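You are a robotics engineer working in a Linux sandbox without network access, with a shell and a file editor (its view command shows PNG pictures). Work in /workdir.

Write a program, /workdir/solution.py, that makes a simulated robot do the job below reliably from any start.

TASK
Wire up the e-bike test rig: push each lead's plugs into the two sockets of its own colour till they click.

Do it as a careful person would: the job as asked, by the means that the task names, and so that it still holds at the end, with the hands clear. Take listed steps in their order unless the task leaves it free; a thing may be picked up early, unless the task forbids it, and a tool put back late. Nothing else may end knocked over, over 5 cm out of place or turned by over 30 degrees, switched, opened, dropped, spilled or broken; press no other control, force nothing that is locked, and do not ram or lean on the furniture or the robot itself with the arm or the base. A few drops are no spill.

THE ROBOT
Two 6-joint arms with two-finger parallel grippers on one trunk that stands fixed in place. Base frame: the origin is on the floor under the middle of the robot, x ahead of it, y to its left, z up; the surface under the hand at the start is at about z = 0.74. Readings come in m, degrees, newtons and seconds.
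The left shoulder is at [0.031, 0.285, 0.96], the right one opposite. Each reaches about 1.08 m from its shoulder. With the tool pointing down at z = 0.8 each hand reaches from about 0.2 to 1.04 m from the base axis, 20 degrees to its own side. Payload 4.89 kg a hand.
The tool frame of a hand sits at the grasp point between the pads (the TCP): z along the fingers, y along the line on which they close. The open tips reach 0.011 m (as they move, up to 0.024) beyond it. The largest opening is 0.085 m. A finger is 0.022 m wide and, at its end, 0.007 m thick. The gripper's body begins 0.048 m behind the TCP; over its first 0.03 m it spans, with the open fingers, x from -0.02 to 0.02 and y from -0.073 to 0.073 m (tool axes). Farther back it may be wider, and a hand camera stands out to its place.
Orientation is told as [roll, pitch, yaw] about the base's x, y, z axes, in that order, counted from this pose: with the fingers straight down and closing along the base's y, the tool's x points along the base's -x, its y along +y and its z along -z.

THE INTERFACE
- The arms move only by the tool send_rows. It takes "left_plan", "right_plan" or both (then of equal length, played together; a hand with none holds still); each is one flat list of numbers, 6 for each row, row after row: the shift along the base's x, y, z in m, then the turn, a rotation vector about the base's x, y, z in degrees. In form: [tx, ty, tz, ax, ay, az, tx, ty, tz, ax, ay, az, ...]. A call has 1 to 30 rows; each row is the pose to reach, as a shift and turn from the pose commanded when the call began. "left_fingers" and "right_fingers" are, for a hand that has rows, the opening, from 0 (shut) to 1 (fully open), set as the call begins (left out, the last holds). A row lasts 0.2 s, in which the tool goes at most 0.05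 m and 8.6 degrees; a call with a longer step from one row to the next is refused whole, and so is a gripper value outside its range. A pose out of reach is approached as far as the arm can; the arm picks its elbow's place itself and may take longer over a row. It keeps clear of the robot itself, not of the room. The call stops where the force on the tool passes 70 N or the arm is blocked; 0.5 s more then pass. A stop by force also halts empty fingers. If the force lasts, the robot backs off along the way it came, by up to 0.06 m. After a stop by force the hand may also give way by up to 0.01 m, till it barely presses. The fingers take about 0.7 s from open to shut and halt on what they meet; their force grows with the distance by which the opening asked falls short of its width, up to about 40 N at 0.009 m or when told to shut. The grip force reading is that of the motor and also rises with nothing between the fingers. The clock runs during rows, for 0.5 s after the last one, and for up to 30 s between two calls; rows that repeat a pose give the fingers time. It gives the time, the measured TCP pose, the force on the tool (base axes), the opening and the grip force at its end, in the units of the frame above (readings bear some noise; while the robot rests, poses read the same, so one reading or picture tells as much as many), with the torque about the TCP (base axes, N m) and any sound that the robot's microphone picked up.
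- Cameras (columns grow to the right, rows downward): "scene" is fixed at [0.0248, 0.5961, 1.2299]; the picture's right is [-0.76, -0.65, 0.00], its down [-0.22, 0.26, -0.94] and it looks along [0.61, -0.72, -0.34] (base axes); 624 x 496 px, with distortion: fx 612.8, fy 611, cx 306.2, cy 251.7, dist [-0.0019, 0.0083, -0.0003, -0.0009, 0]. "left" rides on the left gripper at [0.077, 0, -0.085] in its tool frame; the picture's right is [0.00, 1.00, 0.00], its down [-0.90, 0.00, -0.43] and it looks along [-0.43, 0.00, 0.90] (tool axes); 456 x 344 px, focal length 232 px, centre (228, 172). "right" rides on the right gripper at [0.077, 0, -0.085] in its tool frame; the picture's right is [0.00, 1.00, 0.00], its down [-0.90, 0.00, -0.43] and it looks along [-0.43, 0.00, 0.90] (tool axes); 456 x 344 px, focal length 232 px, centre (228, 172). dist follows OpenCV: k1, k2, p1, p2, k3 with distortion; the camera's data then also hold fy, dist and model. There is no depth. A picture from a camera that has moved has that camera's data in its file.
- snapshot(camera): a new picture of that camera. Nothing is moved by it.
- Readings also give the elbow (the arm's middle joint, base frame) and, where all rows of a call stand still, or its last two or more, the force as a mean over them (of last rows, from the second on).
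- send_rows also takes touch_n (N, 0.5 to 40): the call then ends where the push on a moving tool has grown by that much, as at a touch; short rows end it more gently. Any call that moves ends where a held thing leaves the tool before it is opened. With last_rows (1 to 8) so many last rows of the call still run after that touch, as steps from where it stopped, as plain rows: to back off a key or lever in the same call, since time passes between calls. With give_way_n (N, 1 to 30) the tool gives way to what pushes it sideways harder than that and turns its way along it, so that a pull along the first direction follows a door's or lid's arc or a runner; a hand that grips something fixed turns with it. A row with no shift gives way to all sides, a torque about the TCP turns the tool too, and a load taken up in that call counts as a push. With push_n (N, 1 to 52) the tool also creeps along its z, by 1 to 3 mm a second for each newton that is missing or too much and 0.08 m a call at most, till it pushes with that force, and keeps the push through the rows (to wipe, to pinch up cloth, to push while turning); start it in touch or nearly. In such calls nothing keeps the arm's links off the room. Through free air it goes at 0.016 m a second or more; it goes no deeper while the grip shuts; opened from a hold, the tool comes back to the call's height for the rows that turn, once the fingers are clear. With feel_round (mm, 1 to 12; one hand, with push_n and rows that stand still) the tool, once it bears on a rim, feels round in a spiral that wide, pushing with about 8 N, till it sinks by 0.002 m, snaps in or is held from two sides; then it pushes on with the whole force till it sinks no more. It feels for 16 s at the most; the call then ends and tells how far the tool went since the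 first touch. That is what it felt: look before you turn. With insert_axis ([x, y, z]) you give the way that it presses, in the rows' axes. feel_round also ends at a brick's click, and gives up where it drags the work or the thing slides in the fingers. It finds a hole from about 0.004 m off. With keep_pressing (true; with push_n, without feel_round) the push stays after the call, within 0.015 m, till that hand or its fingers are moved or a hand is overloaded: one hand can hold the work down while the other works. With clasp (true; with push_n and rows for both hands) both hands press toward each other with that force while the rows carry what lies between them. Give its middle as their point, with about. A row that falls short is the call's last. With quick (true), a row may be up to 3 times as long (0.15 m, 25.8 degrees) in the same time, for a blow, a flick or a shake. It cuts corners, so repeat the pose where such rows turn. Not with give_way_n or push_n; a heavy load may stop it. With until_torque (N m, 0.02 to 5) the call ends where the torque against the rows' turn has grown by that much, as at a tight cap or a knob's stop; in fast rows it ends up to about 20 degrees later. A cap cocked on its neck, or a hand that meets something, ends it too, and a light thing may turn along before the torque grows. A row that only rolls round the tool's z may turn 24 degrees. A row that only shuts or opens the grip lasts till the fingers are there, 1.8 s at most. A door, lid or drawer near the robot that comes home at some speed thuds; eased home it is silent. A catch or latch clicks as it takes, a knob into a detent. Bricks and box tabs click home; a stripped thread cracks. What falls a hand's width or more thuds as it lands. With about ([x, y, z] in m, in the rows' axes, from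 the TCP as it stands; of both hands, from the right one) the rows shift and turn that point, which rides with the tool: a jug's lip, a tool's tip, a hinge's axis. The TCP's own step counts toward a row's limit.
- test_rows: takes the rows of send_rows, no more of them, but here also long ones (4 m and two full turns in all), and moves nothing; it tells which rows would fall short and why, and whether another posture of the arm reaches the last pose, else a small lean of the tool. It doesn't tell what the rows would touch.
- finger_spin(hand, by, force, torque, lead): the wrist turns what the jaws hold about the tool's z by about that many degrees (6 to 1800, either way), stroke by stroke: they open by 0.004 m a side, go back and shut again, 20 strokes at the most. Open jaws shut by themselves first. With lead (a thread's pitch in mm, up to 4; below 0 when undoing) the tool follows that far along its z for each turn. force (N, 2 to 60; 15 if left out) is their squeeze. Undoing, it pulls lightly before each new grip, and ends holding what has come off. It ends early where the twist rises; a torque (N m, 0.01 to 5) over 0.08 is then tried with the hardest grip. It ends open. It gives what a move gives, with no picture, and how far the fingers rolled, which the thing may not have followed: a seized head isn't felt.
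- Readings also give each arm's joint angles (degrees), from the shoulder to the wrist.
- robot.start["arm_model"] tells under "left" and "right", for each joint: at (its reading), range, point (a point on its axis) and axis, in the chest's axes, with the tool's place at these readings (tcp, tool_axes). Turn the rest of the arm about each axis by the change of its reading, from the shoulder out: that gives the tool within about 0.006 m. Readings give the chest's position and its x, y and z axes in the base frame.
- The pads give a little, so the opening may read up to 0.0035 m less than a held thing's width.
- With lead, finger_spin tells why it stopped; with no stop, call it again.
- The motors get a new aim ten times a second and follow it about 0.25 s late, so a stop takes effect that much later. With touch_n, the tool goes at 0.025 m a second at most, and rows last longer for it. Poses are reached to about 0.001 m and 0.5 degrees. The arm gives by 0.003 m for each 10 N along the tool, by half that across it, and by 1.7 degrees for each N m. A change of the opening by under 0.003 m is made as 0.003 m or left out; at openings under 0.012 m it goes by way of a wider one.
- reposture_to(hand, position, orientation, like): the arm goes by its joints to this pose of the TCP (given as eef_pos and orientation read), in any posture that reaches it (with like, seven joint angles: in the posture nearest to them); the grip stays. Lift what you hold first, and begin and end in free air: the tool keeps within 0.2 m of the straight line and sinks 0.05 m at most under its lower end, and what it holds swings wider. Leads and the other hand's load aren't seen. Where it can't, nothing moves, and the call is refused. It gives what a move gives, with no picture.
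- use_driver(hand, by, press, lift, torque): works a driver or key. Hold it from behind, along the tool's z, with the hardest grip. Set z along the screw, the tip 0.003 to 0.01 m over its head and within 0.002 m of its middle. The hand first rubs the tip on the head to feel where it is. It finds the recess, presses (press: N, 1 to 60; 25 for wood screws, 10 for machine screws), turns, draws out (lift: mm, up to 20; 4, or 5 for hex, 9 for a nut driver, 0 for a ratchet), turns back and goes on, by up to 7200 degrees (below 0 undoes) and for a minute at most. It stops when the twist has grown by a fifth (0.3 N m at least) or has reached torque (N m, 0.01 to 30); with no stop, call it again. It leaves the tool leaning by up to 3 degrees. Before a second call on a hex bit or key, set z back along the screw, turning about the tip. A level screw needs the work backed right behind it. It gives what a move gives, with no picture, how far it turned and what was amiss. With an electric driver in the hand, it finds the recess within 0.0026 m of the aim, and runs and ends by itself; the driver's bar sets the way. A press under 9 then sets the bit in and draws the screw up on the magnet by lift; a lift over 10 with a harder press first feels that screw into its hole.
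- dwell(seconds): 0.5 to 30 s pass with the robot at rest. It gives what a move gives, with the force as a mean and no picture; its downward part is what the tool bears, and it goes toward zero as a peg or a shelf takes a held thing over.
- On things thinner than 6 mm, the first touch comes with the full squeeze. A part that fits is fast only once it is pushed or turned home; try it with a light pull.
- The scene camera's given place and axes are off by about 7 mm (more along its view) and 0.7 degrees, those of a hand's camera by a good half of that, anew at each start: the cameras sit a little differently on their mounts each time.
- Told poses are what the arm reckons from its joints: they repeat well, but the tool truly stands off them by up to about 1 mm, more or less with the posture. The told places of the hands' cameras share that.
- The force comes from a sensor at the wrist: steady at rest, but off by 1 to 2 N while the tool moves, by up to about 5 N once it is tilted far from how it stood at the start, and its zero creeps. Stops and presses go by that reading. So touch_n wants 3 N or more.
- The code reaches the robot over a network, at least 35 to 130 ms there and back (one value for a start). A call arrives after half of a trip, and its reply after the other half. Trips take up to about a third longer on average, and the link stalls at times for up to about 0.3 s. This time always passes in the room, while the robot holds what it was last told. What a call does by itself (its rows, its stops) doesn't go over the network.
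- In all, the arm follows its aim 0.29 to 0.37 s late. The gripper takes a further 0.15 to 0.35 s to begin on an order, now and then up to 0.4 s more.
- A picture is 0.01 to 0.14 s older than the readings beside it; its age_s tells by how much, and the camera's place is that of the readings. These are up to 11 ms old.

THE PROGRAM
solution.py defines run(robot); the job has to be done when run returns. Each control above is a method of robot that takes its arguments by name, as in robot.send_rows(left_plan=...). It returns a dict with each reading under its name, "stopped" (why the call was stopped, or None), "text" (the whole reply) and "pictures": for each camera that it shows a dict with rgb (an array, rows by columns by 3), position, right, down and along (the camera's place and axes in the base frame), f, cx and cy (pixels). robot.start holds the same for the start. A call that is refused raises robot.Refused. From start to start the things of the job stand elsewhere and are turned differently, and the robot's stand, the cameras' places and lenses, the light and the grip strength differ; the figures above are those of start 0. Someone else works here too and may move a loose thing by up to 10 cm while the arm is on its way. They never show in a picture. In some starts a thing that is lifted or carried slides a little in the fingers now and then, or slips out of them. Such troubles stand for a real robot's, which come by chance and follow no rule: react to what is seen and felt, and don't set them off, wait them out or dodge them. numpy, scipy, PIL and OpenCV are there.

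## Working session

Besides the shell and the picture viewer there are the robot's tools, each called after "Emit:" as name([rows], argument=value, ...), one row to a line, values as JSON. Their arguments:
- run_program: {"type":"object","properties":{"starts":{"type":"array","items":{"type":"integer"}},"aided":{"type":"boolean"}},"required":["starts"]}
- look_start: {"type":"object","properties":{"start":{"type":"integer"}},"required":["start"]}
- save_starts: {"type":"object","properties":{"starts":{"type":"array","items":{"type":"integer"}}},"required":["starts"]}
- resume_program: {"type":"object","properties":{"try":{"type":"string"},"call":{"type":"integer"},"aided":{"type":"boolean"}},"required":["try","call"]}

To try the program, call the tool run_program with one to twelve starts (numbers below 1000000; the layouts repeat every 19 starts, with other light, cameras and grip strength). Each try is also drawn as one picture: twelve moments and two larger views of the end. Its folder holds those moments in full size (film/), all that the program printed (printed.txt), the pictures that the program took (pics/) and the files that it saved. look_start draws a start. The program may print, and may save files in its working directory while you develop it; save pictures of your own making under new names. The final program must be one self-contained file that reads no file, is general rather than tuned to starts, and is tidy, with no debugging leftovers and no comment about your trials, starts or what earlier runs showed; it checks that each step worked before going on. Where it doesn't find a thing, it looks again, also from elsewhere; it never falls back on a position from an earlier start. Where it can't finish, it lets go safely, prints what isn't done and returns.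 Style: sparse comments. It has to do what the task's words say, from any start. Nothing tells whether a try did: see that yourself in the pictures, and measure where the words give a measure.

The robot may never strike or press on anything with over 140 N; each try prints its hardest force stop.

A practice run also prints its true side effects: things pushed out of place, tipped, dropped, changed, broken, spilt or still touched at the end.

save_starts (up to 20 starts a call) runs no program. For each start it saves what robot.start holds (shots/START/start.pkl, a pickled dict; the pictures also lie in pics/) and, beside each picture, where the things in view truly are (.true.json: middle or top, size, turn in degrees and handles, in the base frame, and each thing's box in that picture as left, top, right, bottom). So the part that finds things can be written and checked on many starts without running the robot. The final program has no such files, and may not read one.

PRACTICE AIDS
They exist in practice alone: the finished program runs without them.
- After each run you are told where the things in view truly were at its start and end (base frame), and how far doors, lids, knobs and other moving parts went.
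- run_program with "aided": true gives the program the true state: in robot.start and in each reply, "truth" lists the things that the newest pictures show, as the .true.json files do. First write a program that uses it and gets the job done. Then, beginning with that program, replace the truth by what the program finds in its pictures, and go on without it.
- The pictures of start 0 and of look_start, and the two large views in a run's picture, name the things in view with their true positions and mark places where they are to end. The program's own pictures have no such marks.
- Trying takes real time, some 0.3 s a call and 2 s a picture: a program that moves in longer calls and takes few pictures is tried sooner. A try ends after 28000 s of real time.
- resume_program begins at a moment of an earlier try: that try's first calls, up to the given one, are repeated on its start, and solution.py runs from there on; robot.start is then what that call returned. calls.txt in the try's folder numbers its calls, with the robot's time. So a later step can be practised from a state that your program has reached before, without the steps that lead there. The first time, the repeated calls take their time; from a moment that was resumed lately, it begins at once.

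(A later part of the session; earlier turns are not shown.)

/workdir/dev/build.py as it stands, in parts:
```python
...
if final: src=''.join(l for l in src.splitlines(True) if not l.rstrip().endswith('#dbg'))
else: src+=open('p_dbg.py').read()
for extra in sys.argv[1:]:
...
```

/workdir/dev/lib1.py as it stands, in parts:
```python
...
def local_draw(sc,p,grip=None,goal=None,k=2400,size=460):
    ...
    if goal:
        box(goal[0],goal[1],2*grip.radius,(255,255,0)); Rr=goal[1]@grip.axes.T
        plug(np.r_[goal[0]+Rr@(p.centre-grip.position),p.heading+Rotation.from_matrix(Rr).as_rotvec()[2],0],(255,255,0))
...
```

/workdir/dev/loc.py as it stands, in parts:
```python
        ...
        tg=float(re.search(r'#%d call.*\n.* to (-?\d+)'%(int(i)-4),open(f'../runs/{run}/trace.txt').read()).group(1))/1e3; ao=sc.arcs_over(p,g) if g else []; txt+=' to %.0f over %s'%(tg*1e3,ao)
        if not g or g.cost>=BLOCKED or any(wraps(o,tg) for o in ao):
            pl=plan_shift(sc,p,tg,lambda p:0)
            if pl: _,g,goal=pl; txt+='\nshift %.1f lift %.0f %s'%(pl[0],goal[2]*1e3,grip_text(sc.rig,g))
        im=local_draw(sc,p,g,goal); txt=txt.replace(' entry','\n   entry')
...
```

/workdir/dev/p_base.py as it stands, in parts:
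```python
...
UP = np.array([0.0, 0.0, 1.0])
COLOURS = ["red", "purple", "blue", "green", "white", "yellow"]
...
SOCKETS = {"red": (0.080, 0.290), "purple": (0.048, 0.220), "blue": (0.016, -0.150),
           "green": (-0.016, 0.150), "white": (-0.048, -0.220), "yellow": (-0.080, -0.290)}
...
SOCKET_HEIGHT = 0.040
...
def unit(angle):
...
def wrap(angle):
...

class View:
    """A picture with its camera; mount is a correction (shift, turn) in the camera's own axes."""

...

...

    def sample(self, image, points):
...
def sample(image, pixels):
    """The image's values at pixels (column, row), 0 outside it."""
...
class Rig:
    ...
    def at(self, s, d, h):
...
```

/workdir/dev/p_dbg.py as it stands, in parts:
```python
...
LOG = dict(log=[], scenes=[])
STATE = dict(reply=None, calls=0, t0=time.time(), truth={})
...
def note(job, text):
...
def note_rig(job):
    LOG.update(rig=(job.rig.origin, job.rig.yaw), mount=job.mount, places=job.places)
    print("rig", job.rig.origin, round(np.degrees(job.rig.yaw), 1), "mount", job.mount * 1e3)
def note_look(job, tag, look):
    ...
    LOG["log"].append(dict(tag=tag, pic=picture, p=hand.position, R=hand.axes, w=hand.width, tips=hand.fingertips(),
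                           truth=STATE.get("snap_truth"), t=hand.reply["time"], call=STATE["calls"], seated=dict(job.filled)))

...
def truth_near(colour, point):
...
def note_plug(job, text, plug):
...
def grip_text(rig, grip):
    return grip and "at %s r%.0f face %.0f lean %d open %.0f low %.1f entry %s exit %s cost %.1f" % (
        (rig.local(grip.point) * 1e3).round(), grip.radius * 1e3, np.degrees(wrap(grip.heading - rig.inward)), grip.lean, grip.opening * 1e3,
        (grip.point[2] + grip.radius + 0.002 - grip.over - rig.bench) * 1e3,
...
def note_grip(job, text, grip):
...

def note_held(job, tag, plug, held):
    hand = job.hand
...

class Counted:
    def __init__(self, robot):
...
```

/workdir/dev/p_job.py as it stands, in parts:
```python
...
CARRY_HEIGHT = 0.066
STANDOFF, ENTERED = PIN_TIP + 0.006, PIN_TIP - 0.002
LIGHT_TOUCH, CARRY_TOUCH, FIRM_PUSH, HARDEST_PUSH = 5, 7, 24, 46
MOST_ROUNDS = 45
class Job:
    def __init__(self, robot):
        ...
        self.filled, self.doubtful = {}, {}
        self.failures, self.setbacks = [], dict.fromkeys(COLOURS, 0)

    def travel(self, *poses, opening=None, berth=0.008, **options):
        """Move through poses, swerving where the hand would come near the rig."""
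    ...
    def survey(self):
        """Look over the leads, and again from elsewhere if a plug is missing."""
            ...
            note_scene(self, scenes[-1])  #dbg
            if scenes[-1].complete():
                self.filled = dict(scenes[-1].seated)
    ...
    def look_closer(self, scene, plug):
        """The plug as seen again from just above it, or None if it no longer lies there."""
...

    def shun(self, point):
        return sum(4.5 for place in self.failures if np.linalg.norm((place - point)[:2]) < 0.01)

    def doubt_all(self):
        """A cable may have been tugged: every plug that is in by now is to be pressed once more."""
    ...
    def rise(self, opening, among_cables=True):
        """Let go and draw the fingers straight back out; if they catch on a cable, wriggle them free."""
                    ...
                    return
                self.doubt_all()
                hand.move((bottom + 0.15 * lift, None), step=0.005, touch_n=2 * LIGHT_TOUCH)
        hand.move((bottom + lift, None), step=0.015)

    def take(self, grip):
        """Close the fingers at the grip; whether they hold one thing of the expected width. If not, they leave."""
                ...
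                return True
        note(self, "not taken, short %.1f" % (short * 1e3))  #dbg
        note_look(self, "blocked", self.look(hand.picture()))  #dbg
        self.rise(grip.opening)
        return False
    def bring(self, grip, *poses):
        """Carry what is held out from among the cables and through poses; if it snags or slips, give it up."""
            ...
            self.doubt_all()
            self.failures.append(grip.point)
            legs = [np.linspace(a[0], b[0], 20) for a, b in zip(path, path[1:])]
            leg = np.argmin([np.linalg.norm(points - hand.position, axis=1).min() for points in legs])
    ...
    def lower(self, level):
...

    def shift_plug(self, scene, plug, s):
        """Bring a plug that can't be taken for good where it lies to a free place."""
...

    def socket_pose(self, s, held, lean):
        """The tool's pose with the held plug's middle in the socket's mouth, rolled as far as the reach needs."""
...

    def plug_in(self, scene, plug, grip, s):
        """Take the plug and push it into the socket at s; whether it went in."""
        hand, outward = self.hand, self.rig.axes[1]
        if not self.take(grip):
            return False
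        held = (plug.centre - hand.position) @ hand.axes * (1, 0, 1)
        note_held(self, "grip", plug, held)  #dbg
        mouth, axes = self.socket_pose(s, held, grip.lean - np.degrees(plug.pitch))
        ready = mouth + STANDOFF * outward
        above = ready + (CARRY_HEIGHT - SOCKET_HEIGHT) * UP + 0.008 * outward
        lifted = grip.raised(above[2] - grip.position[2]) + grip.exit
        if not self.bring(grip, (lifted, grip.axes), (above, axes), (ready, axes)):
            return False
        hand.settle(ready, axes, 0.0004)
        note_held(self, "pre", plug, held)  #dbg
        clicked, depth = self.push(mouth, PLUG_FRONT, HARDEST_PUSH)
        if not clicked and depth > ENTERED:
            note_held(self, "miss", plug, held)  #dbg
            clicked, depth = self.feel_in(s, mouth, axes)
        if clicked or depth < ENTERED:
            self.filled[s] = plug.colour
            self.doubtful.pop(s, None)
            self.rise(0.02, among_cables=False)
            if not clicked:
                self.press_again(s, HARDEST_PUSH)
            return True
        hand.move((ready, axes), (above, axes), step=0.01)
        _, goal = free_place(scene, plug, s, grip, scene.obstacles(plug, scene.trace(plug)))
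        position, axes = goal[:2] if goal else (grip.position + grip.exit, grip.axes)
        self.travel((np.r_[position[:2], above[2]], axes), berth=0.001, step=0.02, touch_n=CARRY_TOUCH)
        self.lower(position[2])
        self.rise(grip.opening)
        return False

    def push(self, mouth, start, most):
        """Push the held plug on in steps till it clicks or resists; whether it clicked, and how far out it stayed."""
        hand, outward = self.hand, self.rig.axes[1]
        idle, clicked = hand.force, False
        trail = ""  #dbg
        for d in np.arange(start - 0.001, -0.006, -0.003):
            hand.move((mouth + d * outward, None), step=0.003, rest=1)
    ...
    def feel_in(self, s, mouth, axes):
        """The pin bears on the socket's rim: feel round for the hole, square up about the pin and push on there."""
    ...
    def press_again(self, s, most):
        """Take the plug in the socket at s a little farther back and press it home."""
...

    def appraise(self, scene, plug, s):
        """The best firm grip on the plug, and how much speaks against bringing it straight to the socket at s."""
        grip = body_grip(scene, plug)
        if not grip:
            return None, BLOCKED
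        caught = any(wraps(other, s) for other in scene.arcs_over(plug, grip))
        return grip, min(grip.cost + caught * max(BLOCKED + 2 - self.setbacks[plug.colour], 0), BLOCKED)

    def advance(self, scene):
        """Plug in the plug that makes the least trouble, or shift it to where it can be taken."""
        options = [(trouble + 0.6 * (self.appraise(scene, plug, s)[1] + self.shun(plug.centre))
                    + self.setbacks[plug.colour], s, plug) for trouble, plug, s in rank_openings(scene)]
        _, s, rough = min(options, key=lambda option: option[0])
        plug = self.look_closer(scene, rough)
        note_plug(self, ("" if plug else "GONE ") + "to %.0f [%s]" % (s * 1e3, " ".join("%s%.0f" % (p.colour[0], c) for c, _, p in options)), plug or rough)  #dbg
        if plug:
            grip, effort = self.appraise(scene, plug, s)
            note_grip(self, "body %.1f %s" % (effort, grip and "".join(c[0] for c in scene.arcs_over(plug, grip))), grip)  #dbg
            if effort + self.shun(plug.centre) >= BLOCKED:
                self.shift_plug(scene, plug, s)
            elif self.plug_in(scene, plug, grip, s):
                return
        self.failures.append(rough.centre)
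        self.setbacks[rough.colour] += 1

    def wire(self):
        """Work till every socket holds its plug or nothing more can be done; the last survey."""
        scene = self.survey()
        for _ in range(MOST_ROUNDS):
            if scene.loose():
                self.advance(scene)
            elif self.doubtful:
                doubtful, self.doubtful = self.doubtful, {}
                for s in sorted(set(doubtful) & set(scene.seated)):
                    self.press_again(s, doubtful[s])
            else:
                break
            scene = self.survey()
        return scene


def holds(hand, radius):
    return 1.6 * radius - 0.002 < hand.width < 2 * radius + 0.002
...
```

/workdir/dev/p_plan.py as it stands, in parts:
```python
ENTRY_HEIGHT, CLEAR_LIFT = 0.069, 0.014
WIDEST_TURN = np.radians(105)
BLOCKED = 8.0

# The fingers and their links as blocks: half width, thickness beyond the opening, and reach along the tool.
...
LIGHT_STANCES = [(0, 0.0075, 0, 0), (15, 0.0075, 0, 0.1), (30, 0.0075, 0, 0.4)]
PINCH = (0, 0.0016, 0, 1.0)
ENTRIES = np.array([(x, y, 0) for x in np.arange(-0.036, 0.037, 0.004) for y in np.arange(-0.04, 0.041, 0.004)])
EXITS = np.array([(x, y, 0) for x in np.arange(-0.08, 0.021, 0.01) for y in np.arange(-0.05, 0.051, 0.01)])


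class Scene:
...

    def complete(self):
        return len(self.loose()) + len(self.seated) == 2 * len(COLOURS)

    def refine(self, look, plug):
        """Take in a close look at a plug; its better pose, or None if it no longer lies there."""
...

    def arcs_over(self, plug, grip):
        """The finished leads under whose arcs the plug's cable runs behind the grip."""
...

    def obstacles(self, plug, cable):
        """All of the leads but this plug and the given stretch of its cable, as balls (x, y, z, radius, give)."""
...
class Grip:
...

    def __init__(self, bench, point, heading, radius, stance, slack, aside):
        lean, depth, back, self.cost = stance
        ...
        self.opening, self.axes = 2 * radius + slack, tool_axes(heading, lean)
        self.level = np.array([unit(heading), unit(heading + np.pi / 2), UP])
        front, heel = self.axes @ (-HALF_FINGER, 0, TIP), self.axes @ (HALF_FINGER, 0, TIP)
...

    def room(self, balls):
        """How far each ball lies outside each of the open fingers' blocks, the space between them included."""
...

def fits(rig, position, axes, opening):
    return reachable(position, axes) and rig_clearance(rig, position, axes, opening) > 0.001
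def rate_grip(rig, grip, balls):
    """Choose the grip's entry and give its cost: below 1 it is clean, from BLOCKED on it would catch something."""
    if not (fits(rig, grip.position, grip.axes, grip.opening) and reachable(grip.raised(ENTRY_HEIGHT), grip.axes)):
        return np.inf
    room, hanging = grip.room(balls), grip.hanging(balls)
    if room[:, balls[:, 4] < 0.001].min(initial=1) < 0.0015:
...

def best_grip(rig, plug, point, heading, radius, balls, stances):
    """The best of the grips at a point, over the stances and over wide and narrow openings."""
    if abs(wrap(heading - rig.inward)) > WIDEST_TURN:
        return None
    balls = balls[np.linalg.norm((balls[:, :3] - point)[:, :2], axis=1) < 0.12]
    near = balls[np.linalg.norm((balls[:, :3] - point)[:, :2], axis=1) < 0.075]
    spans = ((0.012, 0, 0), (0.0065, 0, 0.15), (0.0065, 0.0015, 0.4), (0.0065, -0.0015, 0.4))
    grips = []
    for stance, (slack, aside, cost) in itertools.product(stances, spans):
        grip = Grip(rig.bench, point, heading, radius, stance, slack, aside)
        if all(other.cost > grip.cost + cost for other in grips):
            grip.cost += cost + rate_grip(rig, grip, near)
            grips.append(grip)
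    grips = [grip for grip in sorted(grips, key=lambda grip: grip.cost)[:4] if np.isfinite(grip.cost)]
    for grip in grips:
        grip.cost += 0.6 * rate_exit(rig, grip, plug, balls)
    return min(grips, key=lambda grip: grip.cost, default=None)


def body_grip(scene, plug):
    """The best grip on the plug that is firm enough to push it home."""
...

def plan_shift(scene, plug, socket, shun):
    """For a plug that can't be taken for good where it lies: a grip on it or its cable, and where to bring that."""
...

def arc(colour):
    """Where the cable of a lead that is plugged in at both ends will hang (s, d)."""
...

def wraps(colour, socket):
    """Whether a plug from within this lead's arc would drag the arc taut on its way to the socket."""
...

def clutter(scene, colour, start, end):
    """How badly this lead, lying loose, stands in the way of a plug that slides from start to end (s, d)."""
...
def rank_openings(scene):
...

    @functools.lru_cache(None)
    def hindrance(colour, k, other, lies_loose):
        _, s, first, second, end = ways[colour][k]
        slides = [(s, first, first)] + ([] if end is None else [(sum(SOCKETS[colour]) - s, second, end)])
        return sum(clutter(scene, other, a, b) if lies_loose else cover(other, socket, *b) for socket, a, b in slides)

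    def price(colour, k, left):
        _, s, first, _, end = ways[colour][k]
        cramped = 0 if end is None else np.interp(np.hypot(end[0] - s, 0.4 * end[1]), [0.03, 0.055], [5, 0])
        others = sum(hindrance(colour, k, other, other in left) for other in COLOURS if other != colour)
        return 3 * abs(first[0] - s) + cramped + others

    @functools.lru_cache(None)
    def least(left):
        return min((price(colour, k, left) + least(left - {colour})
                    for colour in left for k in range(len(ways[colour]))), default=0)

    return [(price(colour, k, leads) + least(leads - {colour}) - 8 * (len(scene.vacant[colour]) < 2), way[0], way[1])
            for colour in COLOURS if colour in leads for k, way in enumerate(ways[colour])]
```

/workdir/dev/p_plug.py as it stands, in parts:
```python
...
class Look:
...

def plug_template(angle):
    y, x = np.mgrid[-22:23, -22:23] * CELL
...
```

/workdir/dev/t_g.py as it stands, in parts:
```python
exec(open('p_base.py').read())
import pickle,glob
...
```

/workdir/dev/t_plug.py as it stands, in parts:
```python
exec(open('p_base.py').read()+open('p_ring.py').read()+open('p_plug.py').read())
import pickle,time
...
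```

```bash
cd /workdir/dev; cat >> t_held2.py <<'E'
import collections
res=collections.defaultdict(list)
for (run,i,e,t,mount,r),o in zip(rows,out):
    if not t: continue
    rig=Rig(*r[0][:2],r[1],r[0][2])
    later=[x for x in rows if x[0]==run and x[1]>i]
    c=[]
    for x in later:
        for tt in x[2]['truth'] or []:
            if tt['name']==t['name']:
                L=rig.local(np.array(tt['centre'])); 
                if abs(L[0]-rig.local(np.array(t['centre']))[0])<0.008 and L[1]<0.02 and L[2]>0.035: c.append(L)
    if c and run[-2:]!='xx':
        dlt=(rig.local(np.array(t['centre']))-c[0])*1e3
        if abs(dlt[2])<3.5: res[run].append((dlt[0],dlt[2],o[3]))
for k,v in res.items(): print(k,len(v),np.mean(v,0).round(1),np.std(v,0).round(1))
E
python t_held2.py | tail -16; grep -n "def calibrate" -A45 p_ring.py
```

```text
013_start2 8 [ 0.3 -0.4  0.1] [1.3 1.  0.2]
013_start4 8 [ 0.1 -0.4  0.4] [1.1 0.9 0.3]
013_start5 9 [-0.8  0.1 -0.8] [1.  1.2 0.2]
013_start6 9 [-0.3  0.   0.2] [1.2 0.9 0.2]
014_start10 8 [-0.6 -0.3 -0.6] [0.5 0.7 0.2]
014_start11 9 [-0.2 -0.1 -0.7] [1.5 0.9 0.2]
014_start12 8 [0.7 0.3 0.9] [0.5 0.4 0.2]
014_start13 8 [ 0.4 -0.1  0.4] [0.5 0.3 0.3]
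014_start14 9 [ 0.4 -0.2  0.5] [0.5 0.6 0.2]
014_start15 9 [-0.1 -0.1 -0.4] [0.3 0.6 0.2]
014_start16 9 [-1.  -0.3 -0.5] [1.5 0.7 0.2]
014_start17 9 [0.8 0.1 0.8] [1.5 1.1 0.2]
014_start18 8 [ 0.3 -0.1  0.5] [0.5 0.6 0. ]
014_start7 9 [1.3 0.  0.4] [1.4 0.  0.2]
014_start8 9 [ 0.2 -0.3 -0.6] [1.8 0.7 0.2]
014_start9 8 [1.7 0.3 2.2] [0.5 0.4 0.2]
38:def calibrate(pictures, rig):
39-    """Rig pose, socket places and the hand camera's mounting error that best explain the rings seen."""
40-    nominal = np.array([s for colour in COLOURS for s in SOCKETS[colour]])
41-    state = np.r_[rig.origin, rig.yaw, np.zeros(6 + len(nominal))]
42-    spread = np.r_[0.003, 0.003, 0.006, [0.006] * 3, [0.001] * len(nominal)]
43-
44-    def unpack(x):
45-        return Rig(x[0], x[1], x[3], x[2]), x[4:10], nominal + x[10:]
46-
47-    def misfit(x):
48-        rig, mount, places = unpack(x)
49-        rings = rig.at(places, 0, SOCKET_HEIGHT)
50-        expected = np.array([View(picture, mount).project(rings) for picture in pictures])
51-        return np.r_[(expected - seen)[found].ravel(), 0.5 * x[4:] / spread]
52-
53-    for reach in (0.013, 0.006, 0.003):
54-        rig, mount, places = unpack(state)
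55-        seen = np.full((len(pictures), len(places), 2), np.nan)
56-        for i, picture in enumerate(pictures):
57-            view = View(picture, mount)
58-            for j, s in enumerate(places):
59-                pixel = find_ring(view, rig, s, reach)
60-                if pixel is not None:
61-                    seen[i, j] = pixel
62-        found = np.isfinite(seen[..., 0])
63-        if found.sum() < 12:
64-            return None
65-        fit = least_squares(misfit, state, loss="soft_l1", f_scale=0.7, x_scale=0.003)
66-        state = fit.x
67-    return unpack(state)
```

```bash
cd /workdir/dev; mkdir -p v2; cp p_*.py v2/; python - <<'E'
import re
def sub(f,a,b):
    s=open(f).read(); assert s.count(a)==1,(f,a,s.count(a)); open(f,'w').write(s.replace(a,b))
def cut(f,a,z,b):
    s=open(f).read(); i=s.index(a); j=s.index(z,i); open(f,'w').write(s[:i]+b+s[j:])

sub('p_plug.py','def plug_template(angle):','''def tail_offset(look, colour, centre, axis, side):
    """How far beside and how far above its expected place the tail of a held plug shows."""
    t = np.arange(-0.029, -0.006, 0.001)
    radius = np.interp(t, np.r_[OUTLINE_T[0] - 0.001, OUTLINE_T], np.r_[CABLE_RADIUS, OUTLINE_R])
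    offsets = np.array(list(itertools.product(np.arange(-14, 15) * 0.00025, np.arange(-14, 15) * 0.001)))
    middle = centre + (offsets @ [side, np.cross(axis, side)])[:, None] + np.outer(t, axis)
    inner, outer = (sum(look.view.sample(look.tints[colour], middle + np.outer(radius + grow, way))
                        for way in (side, -side)) for grow in (-0.0009, 0.0007))
    return offsets[((inner - outer).mean(-1) - 6 * np.abs(offsets[:, 1])).argmax()]


def plug_template(angle):''')

P='p_plan.py'
sub(P,'''PINCH = (0, 0.0016, 0, 1.0)
''','''PINCH = (0, 0.0016, 0, 1.0)
# Play between the open fingers and the thing, their offset to one side, their skew against its axis, and a cost.
SPANS = [(0.012, 0, 0, 0), (0.0065, 0, 0, 0.15), (0.0065, 0.0015, 0, 0.4), (0.0065, -0.0015, 0, 0.4),
         (0.0065, 0, 0.4, 1.5), (0.0065, 0, -0.4, 1.5)]
''')
cut(P,'    def arcs_over(','    def obstacles(','''    def presumed(self, colour):
        """For a plug that doesn't show: one at the far end of the cable, as far as that can be followed."""
        for other in self.home + self.loose():
            path = self.trace(other, 46) if other.colour == colour else []
            if path:
                point, heading = path[-1]
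                return Plug(colour, np.r_[point + OUTLINE_T[0] * unit(heading), heading + np.pi, 0], 0.0)
        return None

    def arcs_over(self, plug, grip):
        """The finished leads that stand round the grip and under whose arcs the plug's cable runs out."""
        own = np.concatenate([plug_balls(plug.pose)[::-1, :3]] + [[at] for at, _ in self.trace(plug, 24)])
        fingers = grip.point + (0 if grip.entry is None else grip.entry)
        own = own[np.linalg.norm(own - fingers, axis=1).argmin():]
        arcs = []
        for colour, points in self.cloud.items():
            above = (cdist(own[:, :2], points[:, :2]) < 0.008) & (points[:, 2] > own[:, 2:] + 0.003)
            if not self.vacant[colour] and beyond(colour, self.rig.local(fingers)[0]) < 0.005 and above.any():
                arcs.append(colour)
        return arcs

    def caught(self, plug, grip, socket):
        """Whether the way to the socket would drag another lead's arc taut."""
        return any(beyond(other, socket) > LONGEST_DRAG for other in self.arcs_over(plug, grip))

''')
sub(P,'BLOCKED = 8.0\n','LONGEST_DRAG = 0.09\nBLOCKED = 8.0\n')
cut(P,'    def __init__(self, bench, point, heading','        self.level =','''    def __init__(self, bench, point, heading, radius, stance, span):
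        (lean, depth, back, _), (slack, aside, self.skew, _) = stance, span
        heading += self.skew
        self.point, self.heading, self.radius, self.lean = point, heading, radius, lean
        self.opening = 2 * (radius + HALF_FINGER * abs(np.sin(self.skew))) / np.cos(self.skew) + slack
        self.axes, self.cost = tool_axes(heading, lean), stance[-1] + span[-1]
''')
sub(P,'''    def room(self, balls):''','''    def aligned(self, plug):
        """The plug as the shutting fingers leave it."""
        return Plug(plug.colour, np.r_[self.point + turned(plug.centre - self.point, self.skew),
                                       plug.heading + self.skew, plug.pitch], plug.score)

    def room(self, balls):''')
sub(P,'''    if not (fits(rig, grip.position, grip.axes, grip.opening) and reachable(grip.raised(ENTRY_HEIGHT), grip.axes)):
        return np.inf
''','''    if not (within_turn(rig, grip.heading) and fits(rig, grip.position, grip.axes, grip.opening)
            and reachable(grip.raised(ENTRY_HEIGHT), grip.axes)):
        return np.inf
''')
sub(P,'''def fits(rig,''','''def within_turn(rig, heading):
    return abs(wrap(heading - rig.inward)) < WIDEST_TURN


def fits(rig,''')
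cut(P,'def best_grip(','def body_grip(','''def best_grip(rig, plug, point, heading, radius, balls, stances):
    """The best of the grips at a point."""
    balls = balls[np.linalg.norm((balls[:, :3] - point)[:, :2], axis=1) < 0.12]
    near = balls[np.linalg.norm((balls[:, :3] - point)[:, :2], axis=1) < 0.075]
    grips = []
    for stance, span in sorted(itertools.product(stances, SPANS), key=lambda pair: pair[0][-1] + pair[1][-1]):
        if within_turn(rig, heading + span[2]) and all(other.cost > stance[-1] + span[-1] for other in grips):
            grip = Grip(rig.bench, point, heading, radius, stance, span)
            grip.cost += rate_grip(rig, grip, near)
            grips.append(grip)
    grips = [grip for grip in sorted(grips, key=lambda grip: grip.cost)[:4] if np.isfinite(grip.cost)]
    for grip in grips:
        grip.cost += 0.6 * rate_exit(rig, grip, grip.aligned(plug), balls)
    return min(grips, key=lambda grip: grip.cost, default=None)


''')
sub(P,'''    if not (within_turn(rig, grip.heading) and fits(rig, grip.position, grip.axes, grip.opening)
            and reachable(grip.raised(ENTRY_HEIGHT), grip.axes)):
''','''    if not (fits(rig, grip.position, grip.axes, grip.opening) and reachable(grip.raised(ENTRY_HEIGHT), grip.axes)):
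''')
cut(P,'def plan_shift(','def arc(colour)','''def count_near(marks, point, radius):
    return sum(np.linalg.norm((mark - point)[:2]) < radius for mark in marks)


def plan_shift(scene, plug, socket, failures, tried):
    """For a plug that can't be taken for good where it lies: a cost, a grip on it or its cable, and a goal."""
    rig, cable = scene.rig, scene.trace(plug, 18)
    balls = scene.obstacles(plug, cable)
    holds = [(plug.centre, plug.heading, PLUG_RADIUS, LIGHT_STANCES + [PINCH])]
    for point, heading in cable[2:-2]:
        height = rig.bench + CABLE_RADIUS if point[2] < rig.bench + 0.008 else point[2]
        holds.append((np.r_[point[:2], height], heading, CABLE_RADIUS, LIGHT_STANCES))
    grips = []
    for (point, heading, radius, stances), facing in itertools.product(holds, (0, np.pi)):
        cost = 40 * np.linalg.norm(point - plug.centre) + SHUN * count_near(failures, point, 0.01)
        if sum(other.cost < cost for other in grips) < 5:
            grip = best_grip(rig, plug, point, heading + facing, radius, balls, stances)
            if grip:
                grip.cost += cost + 5 * scene.caught(plug, grip, socket)
                grips.append(grip)
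    places, plans = free_places(scene, plug, socket, tried), []
    for grip in sorted(grips, key=lambda grip: grip.cost)[:5]:
        cost, goal = choose_goal(scene, plug, grip, places)
        if goal:
            plans.append((grip.cost + cost, grip, goal))
    return min(plans, key=lambda plan: plan[0], default=None)


def at_rest(spread):
    """Distance from the face and splay of a loose plug that has slid to lie so far beside its lead's seated one."""
    return 0.027 + 2.4 * spread ** 2, 5.5 * spread


def resting_places(scene, plug):
    """Places (s, d, splay) where the plug's springy cable will let it lie, each with a cost."""
    rig, places = scene.rig, []
    anchors = [s for s in SOCKETS[plug.colour] if s in scene.seated]
    for anchor, side, spread in itertools.product(anchors, (1, -1), np.arange(0.04, 0.165, 0.01)):
        lies = [at_rest(spread)] + [(d, 0.21 + 7.5 * d + 0.7 * spread) for d in np.arange(0.1, 0.19, 0.02)]
        wrong_side = side * (scene.vacant[plug.colour][0] - anchor) < 0
        places += [(anchor + side * spread, d, side * splay, 2.0 * wrong_side) for d, splay in lies]
    if not anchors:
        for aside, back in itertools.product(np.arange(-0.08, 0.081, 0.01), np.arange(-0.06, 0.076, 0.015)):
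            s, d, _ = rig.local(plug.centre + aside * unit(plug.heading + np.pi / 2) - back * unit(plug.heading))
            swung = wrap(plug.heading - rig.inward) + aside / 0.16
            places += [(s, d, swung - np.clip(swung, -turn, turn), 15 * abs(back) + 2 * turn) for turn in (0, 0.5, 1.2)]
    return [place for place in places if -0.31 < place[0] < 0.34 and 0.028 < place[1] < 0.185]


def free_places(scene, plug, socket, tried):
    """The best places for the plug to lie, each as a cost and the plug there."""
    rig, balls = scene.rig, scene.obstacles(plug, scene.trace(plug, 36))
    everything = cKDTree(balls[:, :2])
    hanging = cKDTree(balls[(balls[:, 2] > rig.bench + 0.014) | (balls[:, 3] == 0), :2])
    barriers = [other for other in COLOURS if not scene.vacant[other] and beyond(other, socket) > LONGEST_DRAG]
    rough, places = [], []
    for s, d, splay, cost in resting_places(scene, plug):
        there = Plug(plug.colour, np.r_[rig.at(s, d, PLUG_RADIUS), rig.inward + splay, 0], 1.0)
        body, tail = (there.centre + np.outer(t, unit(there.heading)) for t in ((-0.014, 0, 0.014), (-0.035, -0.055)))
        moved = np.linalg.norm(there.centre - plug.centre) + 0.02 * abs(wrap(there.heading - plug.heading))
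        cost += (200 * max(0.03 - everything.query(body[:, :2])[0].min(), 0)
                 + 60 * max(0.015 - everything.query(tail[:, :2])[0].min(), 0)
                 + 100 * max(0.02 - hanging.query(tail[:, :2])[0].min(), 0)
                 + 10 * moved + 200 * max(0.03 - moved, 0) + 2 * max(abs(splay) - 1.2, 0) + 100 * max(0.05 - d, 0)
                 + 3 * any(encloses(other, s, d) for other in barriers) + 3 * count_near(tried, there.centre, 0.025))
        rough.append((cost, there))
    for cost, there in sorted(rough, key=lambda place: place[0])[:60]:
        grip = best_grip(rig, there, there.centre, there.heading, PLUG_RADIUS, balls, FIRM_STANCES)
        places.append((cost + (min(grip.cost, BLOCKED) if grip else BLOCKED), there))
    return sorted(places, key=lambda place: place[0])


def choose_goal(scene, plug, grip, places):
    """The cost and the goal (place, tool's position and axes, lift on the way) to which the grip brings the plug."""
    rig, best = scene.rig, (np.inf, None)
    balls, held = scene.obstacles(plug, scene.trace(plug, 36)), grip.aligned(plug)
    fence = np.concatenate([scene.cloud[other] for other in scene.arcs_over(plug, grip)] + [[(9, 9, 9)]])
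    for cost, there in places:
        turn = wrap(there.heading - held.heading)
        tool = there.centre + turned(grip.position - held.centre, turn)
        tool[2] = grip.position[2] - (grip.point[2] - rig.bench - grip.radius)
        way = np.linspace(grip.position + grip.exit, tool, 30)[:, :2]
        trail = np.linspace(held.centre + grip.exit, there.centre, 30)[4:, :2]
        passed = (cdist(way, balls[:, :2]).min(0) < 0.02) | (cdist(trail, balls[:, :2]).min(0) < 0.008)
        lift = max((balls[passed, 2] - rig.bench).max(initial=0) + 0.008, CLEAR_LIFT)
        lift += 0.15 * np.linalg.norm(grip.point - plug.centre)
        cost += 30 * (lift - CLEAR_LIFT) + 6 * (cdist(way, fence[:, :2]).min() < 0.005)
        axes = tool_axes(grip.heading + turn, grip.lean)
        if (cost < best[0] and within_turn(rig, grip.heading + turn) and reachable(tool + ENTRY_HEIGHT * UP, axes)
                and fits(rig, tool - 0.003 * rig.axes[1], axes, grip.opening)):
            best = (cost, (there.centre, tool, axes, lift))
    return best


''')
sub(P,'BLOCKED = 8.0\n','BLOCKED, SHUN = 8.0, 4.5\n')
cut(P,'def wraps(','def clutter(','''def beyond(colour, s):
    """How far a place lies outside the span of this lead's sockets."""
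    return max(min(SOCKETS[colour]) - s, s - max(SOCKETS[colour]))


def overhung(socket, s, d):
    """How nearly a plug at (s, d) lies under the one in this socket, from 0 to 1."""
    return np.interp(abs(s - socket), [0.026, 0.05], [1, 0]) * np.interp(d, [0.04, 0.07], [1, 0])


def cover(colour, socket, s, d, tethered):
    """How badly this lead, once plugged in at both ends, stands in the way of a plug at (s, d)."""
    arc_s, arc_d = arc(colour)
    nearness = np.clip((0.034 - np.hypot(arc_s - s, arc_d - d - 0.01)) / 0.014, 0, 1)
    return max((nearness * np.interp(arc_d, [0.04, 0.07, 0.1, 0.13], [3, 2, 2, 3])).max(),
               (7 if tethered else 4) * max(overhung(end, s, d) for end in SOCKETS[colour]),
               np.interp(beyond(colour, socket), [0.04, 0.12], [0, 5]) * encloses(colour, s, d))


''')
cut(P,'    @functools.lru_cache(None)\n    def hindrance','    @functools.lru_cache(None)\n    def least','''    @functools.lru_cache(None)
    def hindrance(colour, k, other, lies_loose):
        _, s, first, second, end = ways[colour][k]
        slides = [(s, first, first)] + ([] if end is None else [(sum(SOCKETS[colour]) - s, second, end)])
        return sum(clutter(scene, other, a, b) if lies_loose else cover(other, socket, *b, tethered)
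                   for tethered, (socket, a, b) in enumerate(slides))

    @functools.lru_cache(None)
    def own_price(colour, k):
        _, s, first, _, end = ways[colour][k]
        if end is None:
            return 3 * abs(first[0] - s)
        axes = tool_axes(scene.rig.inward + at_rest(end[0] - s)[1], 15)
        too_far = stretch(scene.rig.at(*end, 0.03), axes) - LONGEST_STRETCH
        return 3 * abs(first[0] - s) + 7 * overhung(s, *end) + np.interp(too_far, [-0.01, 0.04], [0, 3])

    def price(colour, k, left):
        others = sum(hindrance(colour, k, other, other in left) for other in COLOURS if other != colour)
        return own_price(colour, k) + others

''')
sub('p_base.py','class View:','''def turned(vector, angle):
    return Rotation.from_rotvec(angle * UP).apply(vector)


class View:''')

J='p_job.py'
sub(J,'self.failures, self.setbacks = [], dict.fromkeys(COLOURS, 0)','self.failures, self.tried, self.setbacks = [], [], dict.fromkeys(COLOURS, 0)')
cut(J,'    def shun(','    def doubt_all','')
sub(J,'''        note(self, "not taken, short %.1f" % (short * 1e3))  #dbg
        note_look(self, "blocked", self.look(hand.picture()))  #dbg
''','''        else:
            self.doubt_all()
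        note(self, "not taken, short %.1f" % (short * 1e3))  #dbg
        note_look(self, "blocked", self.look(hand.picture()))  #dbg
''')
sub(J,'''            self.failures.append(grip.point)
            legs''','''            legs''')
cut(J,'    def shift_plug(','    def socket_pose(','''    def shift_plug(self, grip, goal):
        """Bring a plug that can't be taken for good where it lies to a free place."""
        place, position, axes, lift = goal
        note_grip(self, "shift to %s turn %.0f lift %.0f" % ((self.rig.local(place) * 1e3).round()[:2], np.degrees(Rotation.from_matrix(axes @ grip.axes.T).as_rotvec()[2]), lift * 1e3), grip)  #dbg
        lifted = grip.raised(max(position[2] + lift - grip.position[2], CLEAR_LIFT)) + grip.exit
        if self.take(grip) and self.bring(grip, (lifted, grip.axes), (np.r_[position[:2], lifted[2]], axes)):
            self.tried.append(place)
            self.lower(position[2])
            note_look(self, "shifted", self.look(self.hand.picture()))  #dbg
            self.rise(grip.opening)
        else:
            self.failures.append(grip.point)

''')
cut(J,'    def plug_in(','    def push(','''    def plug_in(self, scene, plug, grip, s):
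        """Take the plug and push it into the socket at s; whether it went in."""
        hand, outward = self.hand, self.rig.axes[1]
        if not self.take(grip):
            self.failures.append(grip.point)
            return False
        held, lean = (plug.centre - hand.position) @ hand.axes * (1, 0, 1), grip.lean - np.degrees(plug.pitch)
        mouth, axes = self.socket_pose(s, held, lean)
        above = mouth + (STANDOFF + 0.008) * outward + (CARRY_HEIGHT - SOCKET_HEIGHT) * UP
        lifted = grip.raised(above[2] - grip.position[2]) + grip.exit
        if not self.bring(grip, (lifted, grip.axes), (above, axes), (mouth + STANDOFF * outward, axes)):
            self.failures.append(grip.point)
            return False
        if self.sits_true(plug.colour, held) and self.insert(s, *self.socket_pose(s, held, lean)):
            self.filled[s] = plug.colour
            return True
        hand.move((mouth + STANDOFF * outward, axes), (above, axes), step=0.01)
        _, goal = choose_goal(scene, plug, grip, free_places(scene, plug, s, self.tried))
        position, axes = goal[1:3] if goal else (grip.position + grip.exit, grip.axes)
        note(self, "lay down at %s" % (self.rig.local(position) * 1e3).round())  #dbg
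        self.travel((np.r_[position[:2], above[2]], axes), berth=0.001, step=0.02, touch_n=CARRY_TOUCH)
        self.lower(position[2])
        self.rise(grip.opening)
        return False

    def sits_true(self, colour, held):
        """Whether the plug hasn't slid in the fingers. If it shows to one side, the camera sits off by that much."""
        hand, look = self.hand, self.look(self.hand.picture())
        centre = hand.position + hand.axes @ held
        aside, up = tail_offset(look, colour, centre, -self.rig.axes[1], hand.axes[:, 1])
        note_held(self, "pre", colour, held, look, "aside %.1f up %.0f" % (aside * 1e3, up * 1e3))  #dbg
        if abs(up) > 0.0045 + 0.0005 * self.setbacks[colour]:
            return False
        self.mount[0] -= 0.8 * aside
        self.rig.origin -= 0.8 * aside * self.rig.axes[0]
        return True

    def insert(self, s, mouth, axes):
        """Push the held plug home and let go of it; False, still holding it, if it didn't find the hole."""
        hand, ready = self.hand, mouth + STANDOFF * self.rig.axes[1]
        hand.move((ready, axes), rest=1)
        hand.settle(ready, axes, 0.0004)
        clicked, depth = self.push(mouth, PLUG_FRONT, HARDEST_PUSH)
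        if not clicked and depth > ENTERED:
            clicked, depth = self.feel_in(s, mouth, axes)
        if not clicked and depth > ENTERED:
            return False
        self.doubtful.pop(s, None)
        self.rise(0.02, among_cables=False)
        if not clicked:
            self.press_again(s, HARDEST_PUSH)
        return True

''')
cut(J,'    def appraise(','def holds(','''    def appraise(self, scene, plug, s):
        """The best firm grip on the plug, and how much speaks against bringing it straight to the socket at s."""
        grip = body_grip(scene, plug)
        if not grip:
            return None, np.inf
        caught = scene.caught(plug, grip, s) * max(BLOCKED - self.setbacks[plug.colour], 3)
        return grip, grip.cost + caught + SHUN * count_near(self.failures, plug.centre, 0.01)

    def advance(self, scene):
        """Plug in the plug that makes the least trouble, or shift it to where it can be taken."""
        options = [(trouble + 0.6 * min(self.appraise(scene, plug, s)[1], BLOCKED) + self.setbacks[plug.colour], s, plug)
                   for trouble, plug, s in rank_openings(scene)]
        _, s, rough = min(options, key=lambda option: option[0])
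        plug = self.look_closer(scene, rough)
        note_plug(self, ("" if plug else "GONE ") + "to %.0f [%s]" % (s * 1e3, " ".join("%s%.0f" % (p.colour[0], c) for c, _, p in options)), plug or rough)  #dbg
        if plug:
            grip, effort = self.appraise(scene, plug, s)
            plan = plan_shift(scene, plug, s, self.failures, self.tried) if effort >= BLOCKED else None
            note_grip(self, "body %.1f %s%s" % (effort, grip and "".join(c[0] for c in scene.arcs_over(plug, grip)), " plan %.1f" % plan[0] if plan else ""), grip)  #dbg
            if plan and plan[0] < effort + BLOCKED:
                self.shift_plug(*plan[1:])
            elif grip and self.plug_in(scene, plug, grip, s):
                return
        self.setbacks[rough.colour] += 1

    def uncover(self, scene):
        """Move the cable of a plug that doesn't show, so that it comes into view; False if there is no way to."""
        for colour in scene.missing():
            plug = scene.presumed(colour)
            plan = plug and plan_shift(scene, plug, scene.vacant[colour][0], self.failures, self.tried)
            if plan:
                note_plug(self, "UNCOVER to 0", plug)  #dbg
                self.shift_plug(*plan[1:])
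                return True
        return False

    def wire(self):
        """Work till every socket holds its plug or nothing more can be done; the last survey."""
        scene = self.survey()
        for _ in range(MOST_ROUNDS):
            if scene.loose():
                self.advance(scene)
            elif self.doubtful:
                doubtful, self.doubtful = self.doubtful, {}
                for s in sorted(set(doubtful) & set(scene.seated)):
                    self.press_again(s, doubtful[s])
            elif not self.uncover(scene):
                break
            scene = self.survey()
        return scene


''')
sub(J,'if scenes[-1].complete():','if not scenes[-1].missing():')
cut(P,'    def complete(self)','    def refine','''    def missing(self):
        return [colour for colour, plugs in self.plugs.items() if len(plugs) < len(self.vacant[colour])]

''')
cut('p_dbg.py','def note_held(','class Counted','''def note_held(job, tag, colour, held, look, text):
    hand = job.hand
    note_look(job, tag, look)
    LOG["log"][-1].update(held=held, colour=colour)
    true = truth_near(colour, hand.position)
    if true:
        text += " true %s tilt %s" % (((true["centre"] - hand.position) @ hand.axes * 1e3).round(1), true.get("tilt"))
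    print("   %s held %s %s" % (tag, (held * 1e3).round(1), text))


''')
sub('p_dbg.py','t=hand.reply["time"], call=STATE["calls"], seated=dict(job.filled)','t=hand.reply["time"], call=STATE["calls"], seated=dict(job.filled), mount=job.mount.copy(), origin=job.rig.origin.copy()')
sub('p_dbg.py','LOG.update(rig=(job.rig.origin, job.rig.yaw), mount=job.mount,','LOG.update(rig=(job.rig.origin.copy(), job.rig.yaw), mount=job.mount.copy(),')
sub('p_dbg.py','"at %s r%.0f face %.0f lean','"at %s r%.0f face %.0f%s lean')
sub('p_dbg.py','np.degrees(wrap(grip.heading - rig.inward)), grip.lean','np.degrees(wrap(grip.heading - rig.inward)), " SKEW%.0f" % np.degrees(grip.skew) if grip.skew else "", grip.lean')
sub('loc.py',"if not g or g.cost>=BLOCKED or any(wraps(o,tg) for o in ao):","if not g or g.cost>=BLOCKED or sc.caught(p,g,tg):")
sub('loc.py',"plan_shift(sc,p,tg,lambda p:0)","plan_shift(sc,p,tg,[],[])")
sub('loc.py',"if pl: _,g,goal=pl;","if pl: _,g,goal=pl; goal=goal[1:];")
sub('lib1.py',"Rr=goal[1]@grip.axes.T","Rr=goal[1]@grip.axes.T; p=grip.aligned(p)")
E
python build.py; cat inj.py; python loc.py 014_start13:10,62 014_start17:35,41,47,71,89 014_start18:65,83 014_start15:59,77,83
```

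```text
1475 lines


INJECT = {0.22: tuple(0.0048 * unit(time.time())[:2])}
_socket_pose = Job.socket_pose


def socket_pose(job, s, held, lean):
    mouth, axes = _socket_pose(job, s, held, lean)
    ds, dh = INJECT.pop(s, (0, 0))
    if ds or dh: note(job, "INJECT %s %s" % (ds, dh))
    return mouth + ds * job.rig.axes[0] + dh * UP, axes


Job.socket_pose = socket_pose
```

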